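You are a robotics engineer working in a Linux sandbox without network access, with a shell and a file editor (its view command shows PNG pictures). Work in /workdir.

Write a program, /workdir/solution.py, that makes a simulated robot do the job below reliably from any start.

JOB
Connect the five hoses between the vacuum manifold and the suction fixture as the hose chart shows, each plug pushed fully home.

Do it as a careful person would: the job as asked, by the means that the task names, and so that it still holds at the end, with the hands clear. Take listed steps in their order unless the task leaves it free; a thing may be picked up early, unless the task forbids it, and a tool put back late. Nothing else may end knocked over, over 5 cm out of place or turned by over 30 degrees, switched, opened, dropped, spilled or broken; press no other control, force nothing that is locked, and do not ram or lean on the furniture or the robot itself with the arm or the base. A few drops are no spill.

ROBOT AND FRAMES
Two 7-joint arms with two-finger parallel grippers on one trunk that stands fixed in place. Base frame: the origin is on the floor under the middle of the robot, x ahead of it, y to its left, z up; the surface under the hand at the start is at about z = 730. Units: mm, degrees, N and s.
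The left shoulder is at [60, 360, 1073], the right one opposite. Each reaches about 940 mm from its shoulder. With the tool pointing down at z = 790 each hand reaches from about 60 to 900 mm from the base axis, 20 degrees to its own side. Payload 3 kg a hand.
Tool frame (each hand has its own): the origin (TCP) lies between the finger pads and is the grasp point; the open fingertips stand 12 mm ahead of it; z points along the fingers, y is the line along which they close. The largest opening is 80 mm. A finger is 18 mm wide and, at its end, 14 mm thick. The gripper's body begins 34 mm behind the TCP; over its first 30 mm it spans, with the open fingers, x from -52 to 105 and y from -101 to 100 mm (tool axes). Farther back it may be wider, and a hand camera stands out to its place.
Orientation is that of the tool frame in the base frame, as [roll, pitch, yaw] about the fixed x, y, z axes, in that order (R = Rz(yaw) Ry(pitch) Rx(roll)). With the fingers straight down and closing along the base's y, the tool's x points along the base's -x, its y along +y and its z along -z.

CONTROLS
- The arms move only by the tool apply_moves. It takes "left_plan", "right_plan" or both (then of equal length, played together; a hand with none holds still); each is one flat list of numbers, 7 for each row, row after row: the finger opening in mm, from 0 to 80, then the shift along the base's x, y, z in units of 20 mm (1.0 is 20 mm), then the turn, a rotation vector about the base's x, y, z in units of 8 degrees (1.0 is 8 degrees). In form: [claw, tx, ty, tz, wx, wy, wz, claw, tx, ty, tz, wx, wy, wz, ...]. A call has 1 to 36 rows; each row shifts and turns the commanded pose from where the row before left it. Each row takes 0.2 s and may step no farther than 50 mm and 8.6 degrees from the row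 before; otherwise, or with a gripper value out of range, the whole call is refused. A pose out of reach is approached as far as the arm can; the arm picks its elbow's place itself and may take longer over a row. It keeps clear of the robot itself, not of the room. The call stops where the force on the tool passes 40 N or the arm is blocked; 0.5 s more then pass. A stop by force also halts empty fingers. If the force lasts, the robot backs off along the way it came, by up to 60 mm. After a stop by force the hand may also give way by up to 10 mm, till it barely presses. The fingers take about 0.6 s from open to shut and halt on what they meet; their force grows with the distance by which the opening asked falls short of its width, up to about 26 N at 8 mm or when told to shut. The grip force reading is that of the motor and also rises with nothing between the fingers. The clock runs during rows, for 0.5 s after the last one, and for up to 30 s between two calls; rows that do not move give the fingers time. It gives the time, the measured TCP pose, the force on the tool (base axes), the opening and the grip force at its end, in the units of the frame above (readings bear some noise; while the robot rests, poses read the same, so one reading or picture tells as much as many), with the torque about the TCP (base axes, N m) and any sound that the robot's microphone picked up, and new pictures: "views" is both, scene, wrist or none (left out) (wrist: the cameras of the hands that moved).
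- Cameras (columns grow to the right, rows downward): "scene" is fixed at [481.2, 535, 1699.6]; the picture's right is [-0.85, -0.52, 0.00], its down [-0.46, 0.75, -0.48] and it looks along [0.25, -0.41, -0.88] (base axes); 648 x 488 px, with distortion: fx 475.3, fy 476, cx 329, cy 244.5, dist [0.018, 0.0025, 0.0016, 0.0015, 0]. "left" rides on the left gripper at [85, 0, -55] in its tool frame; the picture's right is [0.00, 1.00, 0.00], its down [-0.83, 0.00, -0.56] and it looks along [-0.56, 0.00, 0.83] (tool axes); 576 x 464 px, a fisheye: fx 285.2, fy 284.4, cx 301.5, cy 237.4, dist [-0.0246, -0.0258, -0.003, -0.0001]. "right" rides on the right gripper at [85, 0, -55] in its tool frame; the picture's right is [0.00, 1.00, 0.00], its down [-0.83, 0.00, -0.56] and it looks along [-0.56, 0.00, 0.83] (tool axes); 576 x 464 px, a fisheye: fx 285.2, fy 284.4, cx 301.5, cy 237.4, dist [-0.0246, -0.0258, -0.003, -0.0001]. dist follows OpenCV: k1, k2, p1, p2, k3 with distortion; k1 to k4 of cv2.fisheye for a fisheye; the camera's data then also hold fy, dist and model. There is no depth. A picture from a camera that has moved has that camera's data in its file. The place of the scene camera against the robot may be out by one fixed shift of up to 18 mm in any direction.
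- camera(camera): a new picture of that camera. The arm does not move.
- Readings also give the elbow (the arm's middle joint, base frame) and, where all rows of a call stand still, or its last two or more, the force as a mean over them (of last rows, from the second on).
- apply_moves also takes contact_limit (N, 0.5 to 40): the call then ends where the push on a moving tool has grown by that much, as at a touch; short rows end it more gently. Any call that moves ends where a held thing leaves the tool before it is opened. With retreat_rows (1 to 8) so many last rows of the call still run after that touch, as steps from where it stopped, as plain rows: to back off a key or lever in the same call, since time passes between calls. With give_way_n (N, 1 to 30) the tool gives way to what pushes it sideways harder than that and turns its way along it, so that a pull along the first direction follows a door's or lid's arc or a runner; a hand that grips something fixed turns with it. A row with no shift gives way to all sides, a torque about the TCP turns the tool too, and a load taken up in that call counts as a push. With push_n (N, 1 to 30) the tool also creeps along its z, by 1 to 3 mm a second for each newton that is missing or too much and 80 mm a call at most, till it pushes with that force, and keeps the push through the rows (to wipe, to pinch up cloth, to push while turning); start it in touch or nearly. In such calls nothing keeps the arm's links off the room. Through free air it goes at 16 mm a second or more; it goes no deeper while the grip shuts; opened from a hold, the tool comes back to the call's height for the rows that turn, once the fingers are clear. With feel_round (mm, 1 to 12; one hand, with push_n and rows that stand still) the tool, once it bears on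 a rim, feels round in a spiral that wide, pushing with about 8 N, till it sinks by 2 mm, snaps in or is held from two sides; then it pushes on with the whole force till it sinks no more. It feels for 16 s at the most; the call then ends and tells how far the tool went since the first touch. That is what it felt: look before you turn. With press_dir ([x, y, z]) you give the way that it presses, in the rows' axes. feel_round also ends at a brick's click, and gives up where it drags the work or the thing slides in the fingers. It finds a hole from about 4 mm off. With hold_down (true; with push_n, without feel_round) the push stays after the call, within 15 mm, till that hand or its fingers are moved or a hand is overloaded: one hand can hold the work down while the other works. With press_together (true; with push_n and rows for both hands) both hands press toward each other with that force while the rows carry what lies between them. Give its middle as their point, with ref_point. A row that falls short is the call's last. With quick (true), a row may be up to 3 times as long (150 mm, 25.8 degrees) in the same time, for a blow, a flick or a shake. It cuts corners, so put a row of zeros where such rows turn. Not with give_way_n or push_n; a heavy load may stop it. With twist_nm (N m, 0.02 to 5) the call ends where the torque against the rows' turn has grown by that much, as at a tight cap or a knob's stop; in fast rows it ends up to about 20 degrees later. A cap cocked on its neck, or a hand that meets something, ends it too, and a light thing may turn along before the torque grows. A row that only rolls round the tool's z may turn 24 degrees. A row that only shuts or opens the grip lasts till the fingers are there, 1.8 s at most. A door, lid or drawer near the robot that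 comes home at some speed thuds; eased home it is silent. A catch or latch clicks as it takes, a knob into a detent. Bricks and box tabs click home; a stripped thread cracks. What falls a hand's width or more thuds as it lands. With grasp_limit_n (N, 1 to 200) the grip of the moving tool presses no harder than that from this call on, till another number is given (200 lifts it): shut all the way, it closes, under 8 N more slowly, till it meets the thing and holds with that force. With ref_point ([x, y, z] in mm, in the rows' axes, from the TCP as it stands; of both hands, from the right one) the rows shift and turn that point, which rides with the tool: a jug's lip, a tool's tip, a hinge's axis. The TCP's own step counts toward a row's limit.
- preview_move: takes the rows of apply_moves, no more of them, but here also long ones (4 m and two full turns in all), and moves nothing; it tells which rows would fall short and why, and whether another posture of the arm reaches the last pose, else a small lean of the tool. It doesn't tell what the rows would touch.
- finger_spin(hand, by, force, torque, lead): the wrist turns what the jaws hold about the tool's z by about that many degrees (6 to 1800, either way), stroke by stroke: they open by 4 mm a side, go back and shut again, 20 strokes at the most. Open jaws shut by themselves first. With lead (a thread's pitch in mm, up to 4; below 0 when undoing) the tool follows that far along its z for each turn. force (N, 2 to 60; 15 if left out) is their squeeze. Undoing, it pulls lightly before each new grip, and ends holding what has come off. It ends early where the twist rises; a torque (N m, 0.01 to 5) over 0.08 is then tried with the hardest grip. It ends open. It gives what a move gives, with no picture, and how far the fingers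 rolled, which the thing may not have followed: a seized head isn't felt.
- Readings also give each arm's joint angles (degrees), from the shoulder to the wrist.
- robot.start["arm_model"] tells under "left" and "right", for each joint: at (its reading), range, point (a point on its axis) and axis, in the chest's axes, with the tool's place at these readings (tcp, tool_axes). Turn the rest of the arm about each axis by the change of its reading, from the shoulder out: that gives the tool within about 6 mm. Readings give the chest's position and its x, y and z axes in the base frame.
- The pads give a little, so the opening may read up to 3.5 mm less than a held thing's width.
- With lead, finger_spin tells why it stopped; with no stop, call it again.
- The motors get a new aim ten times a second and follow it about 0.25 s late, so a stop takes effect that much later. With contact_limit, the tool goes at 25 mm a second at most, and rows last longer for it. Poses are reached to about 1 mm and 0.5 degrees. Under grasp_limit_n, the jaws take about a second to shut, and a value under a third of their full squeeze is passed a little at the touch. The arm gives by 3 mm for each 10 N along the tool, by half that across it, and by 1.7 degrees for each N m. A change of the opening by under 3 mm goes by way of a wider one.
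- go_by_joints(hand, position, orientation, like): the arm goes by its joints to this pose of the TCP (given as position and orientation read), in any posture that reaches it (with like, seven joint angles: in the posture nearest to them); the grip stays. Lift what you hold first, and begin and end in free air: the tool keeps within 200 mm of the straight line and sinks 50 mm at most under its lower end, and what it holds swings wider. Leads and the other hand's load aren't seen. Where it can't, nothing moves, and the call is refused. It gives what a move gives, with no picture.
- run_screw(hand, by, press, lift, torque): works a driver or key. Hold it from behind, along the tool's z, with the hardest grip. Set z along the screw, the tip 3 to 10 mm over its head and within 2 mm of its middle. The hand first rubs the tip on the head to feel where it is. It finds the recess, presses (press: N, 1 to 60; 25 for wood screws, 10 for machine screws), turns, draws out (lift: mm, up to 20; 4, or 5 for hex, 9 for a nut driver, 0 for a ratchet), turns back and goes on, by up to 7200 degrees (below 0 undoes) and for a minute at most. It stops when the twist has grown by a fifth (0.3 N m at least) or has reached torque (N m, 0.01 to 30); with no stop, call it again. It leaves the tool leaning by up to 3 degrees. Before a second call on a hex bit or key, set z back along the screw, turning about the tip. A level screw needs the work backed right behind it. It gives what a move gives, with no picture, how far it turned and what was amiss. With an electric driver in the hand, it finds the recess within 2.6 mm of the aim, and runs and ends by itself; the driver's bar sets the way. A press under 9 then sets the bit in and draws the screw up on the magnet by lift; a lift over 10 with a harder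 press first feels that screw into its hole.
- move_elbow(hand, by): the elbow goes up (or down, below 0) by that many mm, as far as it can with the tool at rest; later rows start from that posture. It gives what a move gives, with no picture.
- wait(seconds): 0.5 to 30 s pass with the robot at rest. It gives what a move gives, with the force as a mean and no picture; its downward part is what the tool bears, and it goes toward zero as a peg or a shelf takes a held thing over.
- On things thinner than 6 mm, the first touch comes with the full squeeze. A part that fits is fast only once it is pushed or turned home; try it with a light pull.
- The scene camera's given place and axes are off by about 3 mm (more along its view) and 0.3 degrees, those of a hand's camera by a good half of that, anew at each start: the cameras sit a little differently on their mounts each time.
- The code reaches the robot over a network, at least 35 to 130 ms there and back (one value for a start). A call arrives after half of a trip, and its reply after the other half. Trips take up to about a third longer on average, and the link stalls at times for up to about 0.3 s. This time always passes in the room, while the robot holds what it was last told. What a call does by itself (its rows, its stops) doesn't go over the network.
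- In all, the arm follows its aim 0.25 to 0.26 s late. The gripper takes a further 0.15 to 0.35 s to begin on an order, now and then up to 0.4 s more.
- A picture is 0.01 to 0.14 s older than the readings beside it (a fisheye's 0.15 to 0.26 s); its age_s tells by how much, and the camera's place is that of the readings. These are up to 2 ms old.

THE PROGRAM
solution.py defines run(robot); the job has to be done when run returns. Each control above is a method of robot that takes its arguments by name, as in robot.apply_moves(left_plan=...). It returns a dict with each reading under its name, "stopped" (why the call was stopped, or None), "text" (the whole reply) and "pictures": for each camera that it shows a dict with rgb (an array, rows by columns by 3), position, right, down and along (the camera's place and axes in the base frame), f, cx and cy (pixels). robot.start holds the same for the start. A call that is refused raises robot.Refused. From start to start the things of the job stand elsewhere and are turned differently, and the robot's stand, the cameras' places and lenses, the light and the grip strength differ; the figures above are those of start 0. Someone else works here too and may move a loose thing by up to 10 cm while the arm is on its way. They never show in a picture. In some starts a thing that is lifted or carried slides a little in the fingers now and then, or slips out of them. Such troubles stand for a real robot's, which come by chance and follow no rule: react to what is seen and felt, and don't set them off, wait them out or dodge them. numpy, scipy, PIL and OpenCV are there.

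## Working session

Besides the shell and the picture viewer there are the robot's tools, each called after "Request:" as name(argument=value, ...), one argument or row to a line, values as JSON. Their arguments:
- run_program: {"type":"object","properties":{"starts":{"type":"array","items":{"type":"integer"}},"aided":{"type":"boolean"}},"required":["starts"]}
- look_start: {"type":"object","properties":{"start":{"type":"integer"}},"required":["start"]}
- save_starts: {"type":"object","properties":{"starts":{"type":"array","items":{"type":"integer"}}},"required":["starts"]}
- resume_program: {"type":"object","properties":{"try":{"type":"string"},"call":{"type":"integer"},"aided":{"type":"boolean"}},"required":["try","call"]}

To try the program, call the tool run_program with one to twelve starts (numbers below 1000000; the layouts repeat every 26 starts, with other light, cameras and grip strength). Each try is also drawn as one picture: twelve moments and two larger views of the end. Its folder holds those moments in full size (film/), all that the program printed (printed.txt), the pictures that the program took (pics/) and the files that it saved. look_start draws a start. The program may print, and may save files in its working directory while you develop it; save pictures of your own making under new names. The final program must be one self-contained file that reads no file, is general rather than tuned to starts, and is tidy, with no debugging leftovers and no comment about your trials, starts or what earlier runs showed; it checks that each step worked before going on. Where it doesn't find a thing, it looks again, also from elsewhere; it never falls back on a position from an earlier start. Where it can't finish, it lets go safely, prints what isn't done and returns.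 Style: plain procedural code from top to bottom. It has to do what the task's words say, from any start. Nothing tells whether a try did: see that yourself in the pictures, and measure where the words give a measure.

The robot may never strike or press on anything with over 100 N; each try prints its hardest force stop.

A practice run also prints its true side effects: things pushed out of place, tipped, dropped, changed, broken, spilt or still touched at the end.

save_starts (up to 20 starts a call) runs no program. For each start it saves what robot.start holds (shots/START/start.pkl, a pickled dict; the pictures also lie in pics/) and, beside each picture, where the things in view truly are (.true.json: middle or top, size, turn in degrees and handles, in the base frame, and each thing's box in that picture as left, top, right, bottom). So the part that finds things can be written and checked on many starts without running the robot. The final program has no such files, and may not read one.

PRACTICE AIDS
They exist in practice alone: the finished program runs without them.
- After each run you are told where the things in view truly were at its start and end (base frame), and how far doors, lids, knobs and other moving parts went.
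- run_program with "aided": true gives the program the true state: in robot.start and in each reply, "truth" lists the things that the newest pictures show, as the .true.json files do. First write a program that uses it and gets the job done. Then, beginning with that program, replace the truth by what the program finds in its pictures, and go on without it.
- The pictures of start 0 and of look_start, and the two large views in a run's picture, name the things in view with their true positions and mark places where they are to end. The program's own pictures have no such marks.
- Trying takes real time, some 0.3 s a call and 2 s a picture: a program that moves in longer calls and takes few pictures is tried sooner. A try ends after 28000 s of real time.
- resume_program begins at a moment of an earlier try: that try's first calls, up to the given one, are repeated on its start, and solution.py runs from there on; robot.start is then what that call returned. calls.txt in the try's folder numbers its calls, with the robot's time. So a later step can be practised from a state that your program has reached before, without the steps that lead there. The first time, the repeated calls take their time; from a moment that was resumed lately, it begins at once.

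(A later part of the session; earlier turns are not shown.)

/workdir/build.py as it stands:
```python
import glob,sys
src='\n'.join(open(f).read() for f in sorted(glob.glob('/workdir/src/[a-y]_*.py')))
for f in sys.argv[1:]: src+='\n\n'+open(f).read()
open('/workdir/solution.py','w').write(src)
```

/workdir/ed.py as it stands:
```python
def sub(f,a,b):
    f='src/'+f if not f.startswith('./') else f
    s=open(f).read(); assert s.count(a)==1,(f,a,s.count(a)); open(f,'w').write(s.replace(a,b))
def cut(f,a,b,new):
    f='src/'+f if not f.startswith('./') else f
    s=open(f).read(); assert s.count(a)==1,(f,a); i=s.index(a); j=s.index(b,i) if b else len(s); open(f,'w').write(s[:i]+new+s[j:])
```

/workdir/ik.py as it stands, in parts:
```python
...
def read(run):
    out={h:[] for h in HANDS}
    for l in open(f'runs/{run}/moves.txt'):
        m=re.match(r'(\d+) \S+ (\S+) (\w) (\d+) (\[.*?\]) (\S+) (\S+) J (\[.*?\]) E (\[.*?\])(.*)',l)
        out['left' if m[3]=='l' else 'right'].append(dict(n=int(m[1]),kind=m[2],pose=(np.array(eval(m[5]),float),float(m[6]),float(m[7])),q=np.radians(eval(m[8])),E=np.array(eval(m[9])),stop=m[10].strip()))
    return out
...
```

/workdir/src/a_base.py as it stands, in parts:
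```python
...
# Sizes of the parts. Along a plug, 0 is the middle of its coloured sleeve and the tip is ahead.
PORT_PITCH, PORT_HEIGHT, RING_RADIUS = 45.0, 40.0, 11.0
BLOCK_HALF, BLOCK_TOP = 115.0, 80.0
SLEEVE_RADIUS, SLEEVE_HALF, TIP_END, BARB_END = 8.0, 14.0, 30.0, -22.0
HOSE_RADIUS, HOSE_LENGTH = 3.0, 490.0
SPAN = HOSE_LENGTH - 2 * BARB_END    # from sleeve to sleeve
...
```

```bash
cd /workdir && cat src/e_hand.py src/d_table.py
```

```text
# ---------------------------------------------------------------- room for the hand

@lru_cache
def hand_outline(opening):
    """Points on the edges of the hand, in its tool frame."""
    half = opening / 2
    fingers = [((-9, side * half, z0), (9, side * (half + thick), z1))
               for side in (1, -1) for thick, z0, z1 in ((14, -8, 12), (26, -34, -8))]
    points = []
    for low, high in HAND + fingers:
        steps = [np.linspace(a, b, int(abs(b - a) / 12) + 2) for a, b in zip(low, high)]
        grid = np.stack(np.meshgrid(*steps), -1).reshape(-1, 3)
        points.append(grid[((grid == low) | (grid == high)).sum(1) >= 2])
    return np.vstack(points)


def clearance(place, yaw, tilt, opening=GRIP_OPENING):
    """Least distance of the hand from the furniture and from the seated plugs."""
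    points = place + hand_outline(opening) @ tool_axes(yaw, tilt).T
    least = np.inf
    for side in HANDS:
        across = [(2 - bench["chart"][side][colour]) * PORT_PITCH for at, colour in seated if at == side]
        boxes = np.array(FURNITURE[side] + [((-55, y - 8, 0), (0, y + 8, PORT_HEIGHT + 8)) for y in across], float)
        local = block_frame(side, points)[:, None]
        least = min(least, np.maximum(boxes[:, 0] - local, local - boxes[:, 1]).max(-1).min())
    return least


def strain(hand, place, yaw, tilt, spare=0.0):
    """How far (mm or degrees) poses lie beyond the arm's reach, the wrist's travel or the room by the walls.

    Fingers that lean the way of the forearm need more distance from the shoulder, or the wrist would fold over.
    """
    wrist = place - WRIST_LENGTH * np.sin(np.radians(tilt)) * heading(yaw)
    radius, roll = level_distance(wrist, SHOULDER[hand]), SIDE[hand] * (yaw - yaw_of(wrist - SHOULDER[hand]))
    nearest = 305.0 + 8.0 * tilt * np.maximum(np.cos(np.radians(roll)), 0.0)
    outward = SIDE[hand] * on_bench(place)[1]
    beyond = [nearest - radius, radius - 785.0, roll - 135.0, -200.0 - roll,
              outward + 125.0 - WALL[hand], -300.0 - outward]
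    return np.maximum(np.max(beyond, 0) + spare, 0.0)


def within_reach(hand, place, yaw, tilt):
    """The yaw, taken the way round that the wrist allows, at which the hand gets to that pose; else None."""
    ways = (wrap(yaw), wrap(yaw) - SIDE[hand] * 360.0)
    return next((way for way in ways if strain(hand, place, way, tilt) == 0), None)


def tool_height(tilt, tips=ON_TABLE):
    """How high the tool's origin is over the table when the fingertips are so high."""
    return 12.0 * np.cos(np.radians(tilt)) + 9.0 * abs(np.sin(np.radians(tilt))) + tips


def at_height(place, height):
    return np.array([place[0], place[1], bench["table"] + height])


def height_of(place):
    return place[2] - bench["table"]


def travel(robot, poses, **options):
    """Take empty hands to their poses, above everything that stands on the table."""
    def raised(place):
        return at_height(place, max(height_of(place), TRAVEL_HEIGHT))

    low = {hand: [(raised(arms[hand]["aim"]), arms[hand]["yaw"], arms[hand]["tilt"])]
           for hand in poses if height_of(arms[hand]["aim"]) < TRAVEL_HEIGHT - 10.0}
    if low:
        move_hands(robot, low)
    for hand, (place, yaw, tilt) in poses.items():
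        swing(robot, hand, raised(place), yaw, tilt)
    return move_hands(robot, {hand: [(raised(pose[0]), *pose[1:]), pose] for hand, pose in poses.items()}, **options)


def holding(hand, widths=(2.0, 80.0)):
    """Whether the shut fingers have something of these widths between them."""
    return arms[hand]["opening"] == 0 and widths[0] < arms[hand]["reply"][hand + "_opening"] < widths[1]


def make_room(robot, hand, places):
    """If the other hand is empty, draw it aside, or up and back, so that this one can work at these places."""
    other = OTHER[hand]
    needed = max(SIDE[other] * on_bench(place)[1] for place in places) + HANDS_APART
    if needed > SIDE[other] * on_bench(arms[other]["aim"])[1] and not holding(other):
        lacking = max(needed - 400.0, 0.0)
        aside = bench_point(200.0 + lacking / 2, SIDE[other] * (needed + 20.0 - lacking), 330.0 + lacking)
        travel(robot, {other: (aside, bench["yaw"], 0.0)})


# ---------------------------------------------------------------- looking

def survey_pose(hand, variant=0):
    """One of the poses from which a hand's camera overlooks its half of the table."""
    distance, sideways, height = ((150, 250, 330), (290, 210, 310), (110, 170, 300), (230, 330, 360))[variant % 4]
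    return bench_point(distance, SIDE[hand] * sideways, height), bench["yaw"], -15.0


def survey(robot, variant):
    """Look down with both hands, from a second pose too if a plug is missing. Gives the plan and the loose ends."""
    views = []
    for pose in (variant, variant + 1):
        travel(robot, {hand: survey_pose(hand, pose) for hand in HANDS}, settle=3)
        views += [look(robot, hand) for hand in HANDS]
        table = mark_plugs(table_map(views, bench["origin"][:2] - [530.0, 600.0], (730, 1300)))
        ends = [end for colour in COLOURS for end in loose_ends(table, colour)]
        if sum(end["plug"] is not None for end in ends) + len(seated) == 2 * len(COLOURS):
            break
    return table, ends


def port_gaps(robot):
    """For each (side, colour) with its plug in the port, how far that stands off the face, seen from straight above."""
    places = {hand: bench_point(2 * SLEEVE_HALF + 1.0, SIDE[hand] * 185.0, TRAVEL_HEIGHT) for hand in HANDS}
    travel(robot, {hand: (places[hand], bench["yaw"] + SIDE[hand] * 90.0, 0.0) for hand in HANDS}, settle=3)
    views = {hand: look(robot, hand) for hand in HANDS}
    gaps = {(side, colour): seat_gap(views[side], side, colour) for side in HANDS for colour in COLOURS}
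    return {key: gap for key, gap in gaps.items() if gap is not None}


def close_look(robot, grip):
    """Two views of a grip's place, from above to its right and to its left. None if the hand does not get there."""
    hand, yaw = grip["hand"], grip["yaw"]
    arms[hand]["opening"] = grip["opening"]
    pairs = [strip(at_height(grip["place"], 140.0), yaw, [ahead], [aside - 50.0, aside + 50.0])[0]
             for aside in (0.0, 45.0, -45.0, 70.0, -70.0) for ahead in (85.0, 50.0, 20.0, -15.0)]
    places = min(pairs, key=lambda pair: sum(strain(hand, place, yaw, 0.0) + 100.0 * (clearance(place, yaw, 0.0) < 10.0)
                                             for place in pair))
    if not travel(robot, {hand: (places[0], yaw, 0.0)}, settle=3):
        return None
    first = look(robot, hand)
    move(robot, hand, [(places[1], yaw, 0.0)], step=35.0, settle=3)
    return first, look(robot, hand)


def near_map(views, place, height=SLEEVE_RADIUS):
    """A small plan around a place."""
    return table_map(views, place[:2] - 100.0, (200, 200), height)


def near_table(views, place):
    """A small plan around a thing, at its height, with the plugs marked."""
    return mark_plugs(near_map(views, place, height_of(place)))


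def triangulate(views, places, yaw):
    """The true place of a point on a line along the yaw, which two views show at these places on one level."""
    across = heading(yaw + 90.0)
    slants = [(place - view["eye"]) / (place - view["eye"])[2] for place, view in zip(places, views)]
    rise = (places[1] - places[0]) @ across / ((slants[0] - slants[1]) @ across)
    return (places[0] + places[1] + rise * (slants[0] + slants[1])) / 2


def locate_plug(views, plug):
    """The plug, with its true height, from two close views; None if it no longer lies about there."""
    for height in (SLEEVE_RADIUS, 25.0, 45.0):
        found = [[new for new in find_plugs(near_map([view], plug["place"], height), plug["colour"])
                  if level_distance(new["place"], plug["place"]) < 45.0 and abs(wrap(new["yaw"] - plug["yaw"])) < 35.0]
                 for view in views]
        if all(found):
            first, second = found[0][0], found[1][0]
            place = triangulate(views, [first["place"], second["place"]], plug["yaw"])
            if SLEEVE_RADIUS - 4.0 < height_of(place) < 70.0:
                return dict(first, place=place, yaw=first["yaw"] + wrap(second["yaw"] - first["yaw"]) / 2)
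    return None


def locate_hose(views, colour, spot, yaw):
    """The true place and yaw of the hose that runs past a spot, from two close views; None if it is not seen there."""
    along, across = np.arange(-16.0, 16.1, 4.0), np.arange(-40.0, 40.1, 1.0)
    places, slopes = [], []
    for view in views:
        shares = lookup(near_map([view], spot), colour, strip(spot, yaw, along, across))
        shares = shares * (shares > 0.6 * shares.max(1, keepdims=True))
        rows = shares.max(1) > 0.5
        if rows.sum() < 6:
            return None
        slope, offset = theilslopes(shares[rows] @ across / shares[rows].sum(1), along[rows], method="joint")[:2]
        places.append(at_height(spot + offset * heading(yaw + 90.0), SLEEVE_RADIUS))
        slopes.append(slope)
    yaw += np.degrees(np.arctan(np.mean(slopes)))
    place = triangulate(views, places, yaw)
    return (place, yaw) if -4.0 < height_of(place) < 90.0 else None


# ---------------------------------------------------------------- what lies on the table

def block_frame(hand, points):
    """Depth behind the block's face, way to the left of its middle and height over the table."""
    block = bench[hand]
    offset = np.asarray(points) - block["middle"]
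    return offset @ np.array([heading(block["yaw"]), heading(block["yaw"] + 90.0), UP]).T + PORT_HEIGHT * UP


def behind_furniture(eye, points):
    """Whether the way from the eye to each point runs through the blocks or what stands by them."""
    hidden = np.zeros(points.shape[:-1], bool)
    for hand in HANDS:
        start = block_frame(hand, eye)
        way = block_frame(hand, points) - start + 1e-6
        for low, high in FURNITURE[hand]:
            first, second = (np.subtract(low, 4.0) - start) / way, (np.add(high, 4.0) - start) / way
            enter, leave = np.minimum(first, second).max(-1), np.maximum(first, second).min(-1)
            hidden |= (enter < leave) & (enter < 1) & (leave > 0)
    return hidden


def table_map(views, corner, size, height=SLEEVE_RADIUS):
    """A plan of the table at a height, 1 mm to a cell, with each cell from the view that sees it most steeply.

    Its layers tell how much of each colour, and of anything at all, a cell shows, and whether it is seen.
    """
    corner = np.array([corner[0], corner[1], bench["table"] + height])
    points = plane_grid(corner, heading(90.0), heading(0.0), np.arange(0, size[1] + 3, 3), np.arange(0, size[0] + 3, 3))
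    shade, steepest, source = np.zeros((*size, 3), np.float32), np.zeros(size, np.float32), np.zeros(size, np.uint8)
    for number, view in enumerate(views):
        pixels = enlarged(project(view, points), 3, size)
        seen = in_clear_view(view, pixels) & (enlarged(behind_furniture(view["eye"], points), 3, size) < 0.5)
        raw = sample(view["tints"], pixels)
        coarse = np.where(seen[::5, ::5, None], raw[::5, ::5], 0)
        ground = enlarged(ndimage.median_filter(coarse, (11, 11, 1), mode="nearest"), 5, size)
        seen &= ndimage.minimum_filter(np.hypot(ground[..., 0], ground[..., 1]) < 0.2, 9)
        steepness = seen * enlarged(unit(view["eye"] - points)[..., 2], 3, size)
        better = steepness > np.maximum(steepest, 0.35)
        brightness = view["wood"][1] * np.exp(ground[better, 2:])    # near 255, all colours come out paler
        shade[better] = (raw - ground)[better] * np.interp(brightness, [220.0, 255.0], [1.0, 1.45])
        steepest[better], source[better] = steepness[better], number
    layers = colour_shares(shade)
    return dict(layers, corner=corner, seen=(steepest > 0).astype(np.float32), source=source,
                eyes=[view["eye"] for view in views], anything=reduce(np.maximum, layers.values()))


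def lookup(table, layer, points):
    """Values of one layer of the plan at points; 0 off the plan."""
    cells = np.moveaxis(np.asarray(points)[..., :2] - table["corner"][:2], -1, 0)
    return ndimage.map_coordinates(table[layer], cells.reshape(2, -1), order=1).reshape(cells.shape[1:])


def strip(place, yaw, along, across):
    """A level grid of points about a place, so far along the yaw and so far to the left of it."""
    yaw = np.asarray(yaw, float)[..., None, None]
    return (np.asarray(place)[..., None, None, :] + np.asarray(along, float)[:, None, None] * heading(yaw)
            + np.asarray(across, float)[None, :, None] * heading(yaw + 90.0))


def fit_plug(table, colour, place):
    """Place, yaw and likeness (0 to 1) of the plug whose sleeve lies about there."""
    along, across = np.arange(-24.0, 24.1, 1.5), np.arange(-13.5, 13.6, 1.5)
    sight = place - table["eyes"][table["source"][tuple((place - table["corner"])[:2].astype(int))]]
    sight /= -sight[2]

    def outline(yaw):
        slant = np.abs([sight @ heading(yaw), sight @ heading(yaw + 90.0)])
        width = SLEEVE_RADIUS * np.hypot(1, slant[1])
        length = SLEEVE_HALF + SLEEVE_RADIUS * slant[0] * np.sqrt(np.clip(1 - (across / width) ** 2, 0, 1))
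        inside = np.minimum(length - np.abs(along)[:, None], width - np.abs(across))
        return 1 / (1 + np.exp(-inside / 0.9))

    weight = np.where((np.abs(along)[:, None] > SLEEVE_HALF + 1) & (np.abs(across) < 6), 0.3, 1.0)

    def errors(x):
        found = lookup(table, colour, strip([x[0], x[1], 0.0], x[2], along, across))
        return (weight * (found - outline(x[2]))).ravel()

    def slopes(x):
        return np.stack([errors(x + step) - errors(x - step) for step in np.eye(3) / 2], -1)

    guess = min((np.r_[place[:2], yaw] for yaw in range(0, 180, 15)), key=lambda x: np.sum(errors(x) ** 2))
    fit = least_squares(lambda x: errors(guess + x), np.zeros(3), lambda x: slopes(guess + x),
                        x_scale=[1, 1, 4], max_nfev=25)
    place, yaw = place + [fit.x[0], fit.x[1], 0.0], guess[2] + fit.x[2]
    behind = [lookup(table, colour, strip(place, side, np.arange(-60, -33, 3), np.arange(-12, 13, 2))).max(1).mean()
              + 0.5 * lookup(table, "brass", strip(place, side, np.arange(24, 29, 2), [-2, 0, 2])).mean()
              for side in (yaw, yaw + 180.0)]
    likeness = 1 - np.sum(fit.fun ** 2) / np.sum(outline(yaw) ** 2)
    return dict(colour=colour, place=place, yaw=float(wrap(yaw + 180.0 * (behind[1] > behind[0]))), likeness=likeness)


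def disc(size):
    return cv2.getStructuringElement(cv2.MORPH_ELLIPSE, (size, size))


def find_plugs(table, colour):
    """The plugs of that colour on the plan, the clearest first."""
    filled = cv2.filter2D(table[colour], -1, disc(17) / disc(17).sum())
    plugs = []
    for _ in range(5):
        row, column = np.unravel_index(filled.argmax(), filled.shape)
        if filled[row, column] < 0.5:
            break
        plug = fit_plug(table, colour, table["corner"] + [row, column, 0])
        cv2.circle(filled, (int(column), int(row)), 24, 0, -1)
        if plug["likeness"] > 0.66 and all(np.linalg.norm(plug["place"] - other["place"]) > 14 for other in plugs):
            plugs.append(plug)
    return sorted(plugs, key=lambda plug: -plug["likeness"])


def trace_hose(table, colour, start, yaw, length=HOSE_LENGTH):
    """Points every 10 mm along the hose that leaves start toward yaw, as far as it can be followed."""
    table["ridge"] = cv2.GaussianBlur(table[colour], (0, 0), 1.5)
    paths, yaws, scores = np.array([[start]], float), np.array([yaw], float), np.zeros(1)
    bends = np.arange(-24.0, 24.1, 4.0)
    best, best_score = paths[0], 0.0
    for _ in range(int(length / 10)):
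        bent = yaws[:, None] + bends
        ahead = paths[:, -1, None, None] + heading(bent)[:, :, None] * np.array([3.3, 6.7, 10.0])[:, None]
        gain = lookup(table, "ridge", ahead).mean(2) - 0.25 * lookup(table, "seen", ahead).mean(2) - 0.05
        totals = scores[:, None] + gain - 0.3 * (bends / 24.0) ** 2
        order = np.argsort(-totals.ravel())
        ends = ahead[:, :, -1].reshape(-1, 3)
        cells = np.round(np.c_[ends[order, :2] / 2.0, bent.ravel()[order] / 8.0])
        _, first = np.unique(cells, axis=0, return_index=True)
        keep = order[np.sort(first)[:60]]
        paths = np.concatenate([paths[keep // len(bends)], ends[keep, None]], 1)
        yaws, scores = bent.ravel()[keep], totals.ravel()[keep]
        if scores[0] > best_score:
            best, best_score = paths[0], scores[0]
        elif scores[0] < best_score - 2.5:
            break
    return best


def longest_piece(table, colour):
    """The hose of that colour, followed from its longest visible piece; None if there is none."""
    labels, _ = ndimage.label(table[colour] > 0.5)
    spans = [np.hypot(*labels[box].shape) for box in ndimage.find_objects(labels)]
    if max(spans, default=0) < 70:
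        return None
    cells = np.argwhere(labels == 1 + np.argmax(spans))
    seed = table["corner"] + [*cells[len(cells) // 2], 0]
    yaws = np.arange(0.0, 180.0, 10.0)
    yaw = yaws[lookup(table, colour, strip(seed, yaws, np.arange(-20, 21, 4), [0])).sum((1, 2)).argmax()]
    return np.vstack([trace_hose(table, colour, seed, yaw)[:0:-1], trace_hose(table, colour, seed, yaw + 180.0)])


def draw_plug(layer, table, plug, value, width):
    """Paint a plug into a layer of the plan."""
    cells = strip(plug["place"], plug["yaw"], [BARB_END + 3, TIP_END - 3], [0])[:, 0] - table["corner"]
    cv2.line(layer, *(tuple(int(round(v)) for v in cell[1::-1]) for cell in cells), value, width)


def mark_plugs(table):
    """Add to a plan its plugs by colour, and a layer of what stands higher than a hose."""
    table["plugs"] = {colour: find_plugs(table, colour) for colour in COLOURS}
    table["bulky"] = cv2.morphologyEx((table["anything"] > 0.5).astype(np.float32), cv2.MORPH_OPEN, disc(15))
    for plug in sum(table["plugs"].values(), []):
        draw_plug(table["bulky"], table, plug, 1.0, 8)
    return table


def port_of(side, colour):
    return port_places(bench[side])[bench["chart"][side][colour]]


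def lengthened(path, count):
    """The path, carried straight on till it has that many points."""
    return np.vstack([path, path[-1] + np.arange(1, count - len(path) + 1)[:, None] * 10.0 * unit(path[-1] - path[-4])])


def loose_ends(table, colour):
    """The ends of a hose that are not seated.

    Each has its side and port, its plug (None if unseen), a line of points 10 mm apart from this sleeve to the
    other, and as its anchor the port in which the other end is seated (else None).
    """
    sides = [side for side in HANDS if (side, colour) not in seated]
    count = int(SPAN / 10) + 1
    ends = []
    for plug in table["plugs"][colour] if sides else []:
        body = strip(plug["place"], plug["yaw"], [0.0, -10.0, -20.0], [0.0])[:, 0]
        path = np.vstack([body[:2], trace_hose(table, colour, body[2], plug["yaw"] + 180.0)])
        if len(path) > 5 and len(ends) < len(sides):
            ends.append(dict(plug=plug, path=path, line=lengthened(path, count)))
    if len(ends) < len(sides):
        path = ends[0]["path"] if ends else longest_piece(table, colour)
        if path is None or len(path) < 6:
            return []
        paths = [path[::-1]] if ends else [path, path[::-1]]
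        if len(sides) == 1:
            paths = [max(paths, key=lambda path: np.linalg.norm(path[0] - port_of(OTHER[sides[0]], colour)))]
        hidden = max(count - len(path), 0) if ends else 2
        paths = [lengthened(path[::-1], len(path) + hidden)[::-1] for path in paths]
        ends += [dict(plug=None, line=lengthened(path, count)[:count]) for path in paths]
    ends.sort(key=lambda end: -on_bench(end["line"][0])[1])
    return [dict(colour=colour, side=side, plug=end["plug"], line=end["line"], place=end["line"][0],
                 port=port_of(side, colour), anchor=port_of(OTHER[side], colour) if len(sides) == 1 else None)
            for end, side in zip(ends, sides)]


def crossings(table, end, colours):
    """For each of these colours whose hose lies over this end's part of its own, the place where it does."""
    steps = np.r_[0.0:1.1:0.2, 2.8:36.0:0.2]
    points = np.stack([np.interp(steps, np.arange(len(end["line"])), values) for values in end["line"].T], -1)
    hidden = lookup(table, end["colour"], points) < 0.3
    over = {colour: hidden * lookup(table, colour, points) for colour in colours if colour != end["colour"]}
    return {colour: points[shares.argmax()] for colour, shares in over.items() if shares.max() > 0.6}


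def seat_gap(view, side, colour):
    """How far the sleeve of a plug in its port stands off the face, or None if no plug is seen there."""
    port, yaw = port_of(side, colour), bench[side]["yaw"]
    distances = np.arange(14.0, 52.0, 0.25)
    shade = sample(view["tints"], project(view, strip(port, yaw + 180.0, distances, np.arange(-14.0, 14.1, 0.25))))
    around = sample(view["tints"], project(view, strip(port, yaw + 180.0, np.arange(10, 90, 2), np.arange(-35, 36, 2))))
    shares = colour_shares(shade - np.median(around, (0, 1)))
    sleeve = np.minimum(shares[colour] / max(np.percentile(shares[colour], 90), 0.3), 1.0)
    sight = (port - view["eye"]) / (view["eye"] - port)[2]
    widths = 0.25 * np.maximum(sleeve, shares["brass"]).sum(1) / np.hypot(1, sight @ heading(yaw + 90.0))
    wide = widths > 12.0
    if wide.sum() < 40 or wide[-1]:
        return None
    return distances[np.nonzero(wide)[0][-1]] - 2 * SLEEVE_HALF
```

```bash
cd /workdir && cat src/b_ports.py src/c_chart.py
```

```text
# ---------------------------------------------------------------- the port blocks

def port_places(block):
    """The five ports of a block, from left to right."""
    return block["middle"] + np.arange(2, -3, -1)[:, None] * PORT_PITCH * heading(block["yaw"] + 90.0)


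def ring_candidates(view):
    """Places at port height where the view shows a brass ring on a grey face."""
    shade = view["tints"]
    labels, _ = ndimage.label(shade[..., 0] - shade[..., 1] > -0.1)
    found = []
    for number, box in enumerate(ndimage.find_objects(labels), 1):
        rows, columns = np.nonzero(labels[box] == number)
        if not 20 <= len(rows) <= 3000:
            continue
        pixels = np.c_[columns + box[1].start, rows + box[0].start]
        ray = rays(view, pixels.mean(0))
        if ray[2] > -0.1 or ray[0] < 0.1:
            continue
        middle = view["eye"] + ray * (TABLE_GUESS + PORT_HEIGHT - view["eye"][2]) / ray[2]
        fan = rays(view, pixels)
        on_face = view["eye"] + fan * ((middle[0] - view["eye"][0]) / np.maximum(fan[:, 0], 0.01))[:, None]
        spread = np.sqrt(np.abs(np.linalg.eigvalsh(np.cov(on_face[:, 1:].T))))
        if spread[0] > 0.36 * RING_RADIUS and spread[1] < 0.75 * RING_RADIUS:
            found.append(middle)
    return found


def rows_of_five(rings):
    """Blocks, from left to right, that explain five evenly spaced rings each."""
    rings = np.array(rings).reshape(-1, 3)
    rows = []
    for a in rings:
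        for b in rings:
            if abs(np.linalg.norm(a - b) - 4 * PORT_PITCH) < 12 and a[1] - b[1] > 3 * PORT_PITCH:
                block = dict(middle=(a + b) / 2, yaw=float(yaw_of(a - b)) - 90.0)
                miss = np.linalg.norm(port_places(block)[:, None] - rings, axis=2).min(1)
                if miss.max() < 9:
                    rows.append((miss.sum(), block))
    blocks = []
    for _, block in sorted(rows, key=lambda row: row[0]):
        if all(np.linalg.norm(block["middle"] - other["middle"]) > 2 * BLOCK_HALF for other in blocks):
            blocks.append(block)
    return sorted(blocks[:2], key=lambda block: -block["middle"][1])


def ring_pixel(view, place, yaw):
    """Pixel of the centre of the port ring near a place, or None if it is not seen whole."""
    across, scale, reach = heading(yaw - 90.0), 0.25, 10.0
    steps = np.arange(-14.0 - reach, 14.0 + reach + 0.1, scale)
    pixels = project(view, plane_grid(place, across, -UP, steps, steps))
    inner = pixels[40:-40, 40:-40]
    if not in_clear_view(view, inner).all() or np.ptp(inner[len(inner) // 2], axis=0).max() < 16:
        return None
    patch = np.log(sample(view["rgb"], pixels).astype(np.float32) + 8)
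    radius = np.hypot(*np.meshgrid(steps[40:-40], steps[40:-40])).astype(np.float32)
    hole, ring = (1 / (1 + np.exp((edge - radius) / 0.7)) for edge in (4.5, RING_RADIUS))
    match = (cv2.matchTemplate(patch[..., 0], hole, cv2.TM_CCOEFF_NORMED)
             + cv2.matchTemplate(patch[..., 2], ring, cv2.TM_CCOEFF_NORMED)) / 2
    row, column = np.unravel_index(match.argmax(), match.shape)
    if match[row, column] < 0.65 or not (0 < row < len(match) - 1 and 0 < column < len(match) - 1):
        return None
    offset = []
    for scores, index in ((match[row], column), (match[:, column], row)):
        before, peak, after = scores[index - 1:index + 2]
        offset.append((index + 0.5 * (before - after) / (before - 2 * peak + after)) * scale - reach)
    return project(view, place + offset[0] * across - offset[1] * UP)


def fit_blocks(blocks, views):
    """Fit the blocks and both camera mounts to the rings in (hand, view) pairs; gives the pixel error."""
    def unpack(x):
        return ([dict(middle=np.array([x[3 * i], x[3 * i + 1], x[6]]), yaw=x[3 * i + 2]) for i in (0, 1)],
                {"left": x[7:13], "right": x[13:19]})

    def errors(x):
        fitted, mounts = unpack(x)
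        places = np.vstack([port_places(block) for block in fitted])
        misses = [(project(remount(view, mounts[hand]), places[ports]) - pixels).ravel() / 0.3
                  for hand, view, ports, pixels in seen]
        return np.concatenate(misses + [(x[6:] - expected) / doubts])

    expected = np.r_[TABLE_GUESS + PORT_HEIGHT, np.zeros(12)]
    doubts = np.r_[0.4, np.tile([2.0, 2.0, 2.0, 0.25, 0.25, 0.25], 2)]
    x = np.r_[[value for block in blocks for value in (*block["middle"][:2], block["yaw"])], expected]
    for _ in range(2):
        blocks, mounts = unpack(x)
        seen = []
        for hand, view in views:
            view = remount(view, mounts[hand])
            pixels = [ring_pixel(view, place, block["yaw"]) for block in blocks for place in port_places(block)]
            ports = [i for i, pixel in enumerate(pixels) if pixel is not None]
            if ports:
                seen.append((hand, view, ports, np.array([pixels[i] for i in ports])))
        if any(sum(len(s[2]) for s in seen if s[0] == hand) < 10 for hand in HANDS):
            return None
        fit = least_squares(errors, x, loss="soft_l1", f_scale=2.0)
        x = fit.x
    blocks, mounts = unpack(x)
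    for hand, block in zip(HANDS, blocks):
        arms[hand]["mount"] = mounts[hand]
        bench[hand] = block
    bench["table"] = x[6] - PORT_HEIGHT
    bench["origin"] = (blocks[0]["middle"] + blocks[1]["middle"]) / 2 - PORT_HEIGHT * UP
    bench["yaw"] = (blocks[0]["yaw"] + blocks[1]["yaw"]) / 2
    return 0.3 * np.sqrt(np.mean(fit.fun[:-len(expected)] ** 2))


def find_blocks(robot):
    """Rough places of both blocks, looking from several poses until they are seen."""
    rings = []
    for x, y, z in ((520, 200, 270), (440, 260, 300), (580, 150, 230), (480, 330, 330)):
        paths = {hand: [(np.array([x, 50.0 + SIDE[hand] * y, TABLE_GUESS + z]), 0.0, 10.0)] for hand in HANDS}
        move_hands(robot, paths, settle=2)
        for hand in HANDS:
            rings += ring_candidates(look(robot, hand))
        blocks = rows_of_five(rings)
        if len(blocks) == 2:
            return blocks
    return None


def ring_views(robot, blocks, higher):
    """(hand, view) pairs that show each block's rings to its hand from four sides."""
    poses = ((-20, 30, 65, 85), (45, 10, 110, 115), (0, -20, 70, 115), (-45, 15, 130, 110))
    views = []
    for hand, block, other_block in zip(HANDS, blocks, blocks[::-1]):
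        move(robot, OTHER[hand], [(other_block["middle"] + [-150.0, -SIDE[hand] * 200.0, 280.0], 0.0, 0.0)])
        for turn, tilt, distance, height in poses:
            yaw = block["yaw"] + SIDE[hand] * turn
            place = block["middle"] - distance * heading(yaw) + (height + higher) * UP
            move(robot, hand, [(place, yaw, tilt)], settle=3)
            views.append((hand, look(robot, hand)))
    return views


def measure_blocks(robot):
    """Find the ports and calibrate the hand cameras on them. Gives the labels over the ports, or None."""
    blocks = find_blocks(robot)
    if not blocks:
        return None
    views = []
    for higher in (0.0, 25.0, 55.0):
        views += ring_views(robot, blocks, higher)
        error = fit_blocks(blocks, views)
        if error is not None and error < 0.8:
            corrected = [remount(view, arms[hand]["mount"]) for hand, view in views]
            labels = {side: [port_label(bench[side], place, corrected) for place in port_places(bench[side])]
                      for side in HANDS}
            if all(label is not None for side in HANDS for label in labels[side]):
                return labels
    return None

# ---------------------------------------------------------------- the chart

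def glyph(ink, box):
    """The ink in a box, scaled to a fixed height and made ready for correlation."""
    rows, columns = box
    scale = (rows.stop - rows.start) / 32.0
    v, u = np.mgrid[-19.5:20, -13.5:14]
    middle = np.array([columns.start + columns.stop - 1, rows.start + rows.stop - 1]) / 2
    shape = cv2.GaussianBlur(sample(ink, middle + scale * np.stack([u, v], -1)), (0, 0), 0.8)
    return unit((shape - shape.mean()).ravel())


def ink_marks(rgb, window):
    """How dark each pixel is against its surroundings, and the boxes of the dark marks."""
    grey = rgb.astype(np.float32).mean(2) + 1
    ink = 1 - grey / cv2.morphologyEx(grey, cv2.MORPH_CLOSE, np.ones((window, window), np.uint8))
    return ink, ndimage.find_objects(ndimage.label(ink > 0.33)[0])


def port_label(block, place, views):
    """The glyph printed above a port, from the view that shows it largest."""
    across = heading(block["yaw"] - 90.0)
    points = plane_grid(place, across, -UP, np.arange(-14, 14.1, 0.5), np.arange(-38.5, -12.4, 0.5))
    best, largest = None, 0.0
    for view in views:
        pixels = project(view, points)
        size = abs(np.linalg.det([pixels[0, -1] - pixels[0, 0], pixels[-1, 0] - pixels[0, 0]]))
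        if size > largest and in_clear_view(view, pixels).all():
            ink, boxes = ink_marks(sample(view["rgb"], pixels), 25)
            boxes = [box for box in boxes if 30 < box[0].stop - box[0].start < 50]
            if len(boxes) == 1:
                best, largest = glyph(ink, boxes[0]), size
    return best


def chart_rows(view):
    """For each hose colour the two glyphs at the ends of its bar on the chart, or None."""
    wall = bench["origin"] + 300.0 * heading(bench["yaw"])
    points = plane_grid(wall, heading(bench["yaw"] - 90.0), -UP, np.arange(-550, 354, 4.0), np.arange(-600, -36, 4.0))
    pixels = enlarged(project(view, points), 5, (700, 1125))
    clear = in_clear_view(view, pixels)
    shares = colour_shares(sample(view["tints"], pixels))
    bars = {}
    for colour in COLOURS[:4]:
        coloured = ndimage.grey_opening((shares[colour] > 0.55) & clear, (9, 9))
        boxes = ndimage.find_objects(ndimage.label(ndimage.grey_closing(coloured, (1, 201)))[0])    # over the lettering
        boxes = [box for box in boxes if box[1].stop - box[1].start > max(100, 4 * (box[0].stop - box[0].start))]
        if not boxes:
            return None
        down, across = max(boxes, key=lambda box: shares[colour][box].sum())
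        bars[colour] = [(down.start + down.stop) / 2, down.stop - down.start, across.start, across.stop]
    _, height, left, right = np.median(list(bars.values()), 0)
    ink, boxes = ink_marks(sample(view["rgb"], pixels), 31)
    boxes = [box for box in boxes if 0.8 < (box[0].stop - box[0].start) / height < 1.4
             and box[1].stop - box[1].start < height and clear[box].all()]
    reach = 0.35 * (right - left)
    columns = ([box for box in boxes if left - reach < box[1].stop < left],
               [box for box in boxes if right < box[1].start < right + reach])
    if any(len(column) != len(COLOURS) for column in columns):
        return None
    rows = {}
    for first, second in zip(*columns):
        level = (first[0].start + first[0].stop) / 2
        named = [colour for colour, bar in bars.items() if abs(bar[0] - level) < height / 2]
        rows[named[0] if named else "white"] = (glyph(ink, first), glyph(ink, second))
    return rows if len(rows) == len(COLOURS) else None


def match_chart(rows, labels):
    """For each hand and colour the port whose label the chart names, or None if that is in doubt."""
    best, best_score = None, 0.6
    for columns in ((0, 1), (1, 0)):
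        chart, score = {}, 1.0
        for hand, column in zip(HANDS, columns):
            likeness = np.array([[rows[colour][column] @ label for label in labels[hand]] for colour in COLOURS])
            colours, ports = linear_sum_assignment(-likeness)
            chart[hand] = {COLOURS[c]: int(p) for c, p in zip(colours, ports)}
            score = min(score, likeness[colours, ports].min())
        if score > best_score:
            best, best_score = chart, score
    return best


def read_chart(robot, labels):
    """Read the chart by matching its glyphs with the labels over the ports. True if that worked."""
    travel(robot, {hand: survey_pose(hand) for hand in HANDS})
    for distance, sideways, height in ((0, 150, 400), (40, 90, 430), (40, 210, 380), (130, 150, 470)):
        travel(robot, {"left": (bench_point(distance, sideways, height), bench["yaw"] - 12.0, 48.0)}, settle=2)
        rows = chart_rows(look(robot, "left"))
        bench["chart"] = rows and match_chart(rows, labels)
        if bench["chart"]:
            return True
    return False
```

```bash
cd /workdir && python3 build.py && python3 - <<'E'
import ast,re
src=open('solution.py').read()
t=ast.parse(src)
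names={}
for n in t.body:
    if isinstance(n,ast.FunctionDef): names[n.name]=names.get(n.name,0)+1
    elif isinstance(n,ast.Assign):
        for tg in n.targets:
            for x in ast.walk(tg):
                if isinstance(x,ast.Name): names[x.id]=names.get(x.id,0)+1
    elif isinstance(n,(ast.Import,ast.ImportFrom)):
        for a in n.names: names[a.asname or a.name]=1
used=[x.id for x in ast.walk(t) if isinstance(x,ast.Name) and isinstance(x.ctx,ast.Load)]
print('unused',[n for n in names if n not in used],'dups',[n for n,c in names.items() if c>1])
for f in ast.walk(t):
    if isinstance(f,ast.FunctionDef):
        st={x.id for x in ast.walk(f) if isinstance(x,ast.Name) and isinstance(x.ctx,ast.Store)}|{a.arg for a in f.args.args}
        ld={x.id for x in ast.walk(f) if isinstance(x,ast.Name) and isinstance(x.ctx,ast.Load)}
        u=st-ld-{'_'}
        if u: print(f.name,u)
print(len(src.splitlines()),max(map(len,src.splitlines())),re.findall(r'print\(.*',src),re.findall(r'open\(|truth|pickle',src))
import solution
E
```

```text
unused ['BLOCK_TOP', 'HOSE_RADIUS', 'run'] dups []
1714 120 ['print("Not done: no hose is connected, since the ports or the chart could not be read.")', 'print(f"Giving up, since a move was refused: {refusal}")', 'print(f"Not done: the {colour} hose is not fully connected to the {name}.")'] []
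```

```bash
cd /workdir && grep -n "BLOCK_TOP\|HOSE_RADIUS" src/*.py dbg.py fault.py; python3 - <<'E'
from ed import *
sub('src/a_base.py','BLOCK_HALF, BLOCK_TOP = 115.0, 80.0\n','')
sub('src/a_base.py','PORT_PITCH, PORT_HEIGHT, RING_RADIUS = 45.0, 40.0, 11.0','PORT_PITCH, PORT_HEIGHT, RING_RADIUS, BLOCK_HALF = 45.0, 40.0, 11.0, 115.0')
sub('src/a_base.py','HOSE_RADIUS, HOSE_LENGTH = 3.0, 490.0','HOSE_LENGTH = 490.0')
E
python3 build.py && python3 -c "import solution" && sed -n 20,45p solution.py && rm -rf old/src_v6 && cp -r src old/src_v6 && cp solution.py old/solution_v6.py
```

```text
src/a_base.py:29:BLOCK_HALF, BLOCK_TOP = 115.0, 80.0
src/a_base.py:31:HOSE_RADIUS, HOSE_LENGTH = 3.0, 490.0
HANDS = ("left", "right")
SIDE = {"left": 1, "right": -1}
OTHER = {"left": "right", "right": "left"}
UP = np.array([0.0, 0.0, 1.0])
TABLE_GUESS, WRIST_LENGTH = 730.0, 210.0
SHOULDER = {hand: np.array([60.0, SIDE[hand] * 360.0, 1073.0]) for hand in HANDS}

# Sizes of the parts. Along a plug, 0 is the middle of its coloured sleeve and the tip is ahead.
PORT_PITCH, PORT_HEIGHT, RING_RADIUS = 45.0, 40.0, 11.0
BLOCK_HALF, BLOCK_TOP = 115.0, 80.0
SLEEVE_RADIUS, SLEEVE_HALF, TIP_END, BARB_END = 8.0, 14.0, 30.0, -22.0
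HOSE_RADIUS, HOSE_LENGTH = 3.0, 490.0
SPAN = HOSE_LENGTH - 2 * BARB_END    # from sleeve to sleeve

# A plug is carried with the fingers leaning toward its tip, holding it a little behind the sleeve's middle.
GRIP_TILT, GRIP_BEHIND, GRIP_OPENING = 18.0, 5.0, 22.0
SLEEVE_WIDTHS = (12.0, 17.5)    # openings at which the fingers hold a sleeve
ON_TABLE, OVER_HOSE = 1.6, 7.0    # heights of fingertips that just clear the table, and a hose on it
HANDS_APART, TRAVEL_HEIGHT, CARRY_HEIGHT = 320.0, 180.0, 75.0
HOME_GAP = 1.3    # a sleeve that stands farther off the face is not home
NEAR_PLUG = 120.0    # up to this far along its hose, a grip still steers the plug
ONE_MOVE = 120.0    # the planner's cost of having to shift a hose once more
MAX_STEPS = 70

# Boxes (depth behind the face, way to the left, height) that hold each block and what stands behind it.
FURNITURE = {"left": [((0, -115, 0), (300, 115, 80)),       # manifold and supply pipeTraceback (most recent call last):
  File "<stdin>", line 2, in <module>
  File "/workdir/ed.py", line 3, in sub
    s=open(f).read(); assert s.count(a)==1,(f,a,s.count(a)); open(f,'w').write(s.replace(a,b))
      ~~~~^^^
FileNotFoundError: [Errno 2] No such file or directory: 'src/src/a_base.py'
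```

```bash
cd /workdir && python3 - <<'E'
from ed import *
sub('a_base.py','BLOCK_HALF, BLOCK_TOP = 115.0, 80.0\n','')
sub('a_base.py','PORT_PITCH, PORT_HEIGHT, RING_RADIUS = 45.0, 40.0, 11.0','PORT_PITCH, PORT_HEIGHT, RING_RADIUS, BLOCK_HALF = 45.0, 40.0, 11.0, 115.0')
sub('a_base.py','HOSE_RADIUS, HOSE_LENGTH = 3.0, 490.0','HOSE_LENGTH = 490.0')
E
python3 build.py && python3 -c "import solution" && sed -n 27,32p solution.py && rm -rf old/src_v6 && cp -r src old/src_v6 && cp solution.py old/solution_v6.py
```

```text
# Sizes of the parts. Along a plug, 0 is the middle of its coloured sleeve and the tip is ahead.
PORT_PITCH, PORT_HEIGHT, RING_RADIUS, BLOCK_HALF = 45.0, 40.0, 11.0, 115.0
SLEEVE_RADIUS, SLEEVE_HALF, TIP_END, BARB_END = 8.0, 14.0, 30.0, -22.0
HOSE_LENGTH = 490.0
SPAN = HOSE_LENGTH - 2 * BARB_END    # from sleeve to sleeve
```

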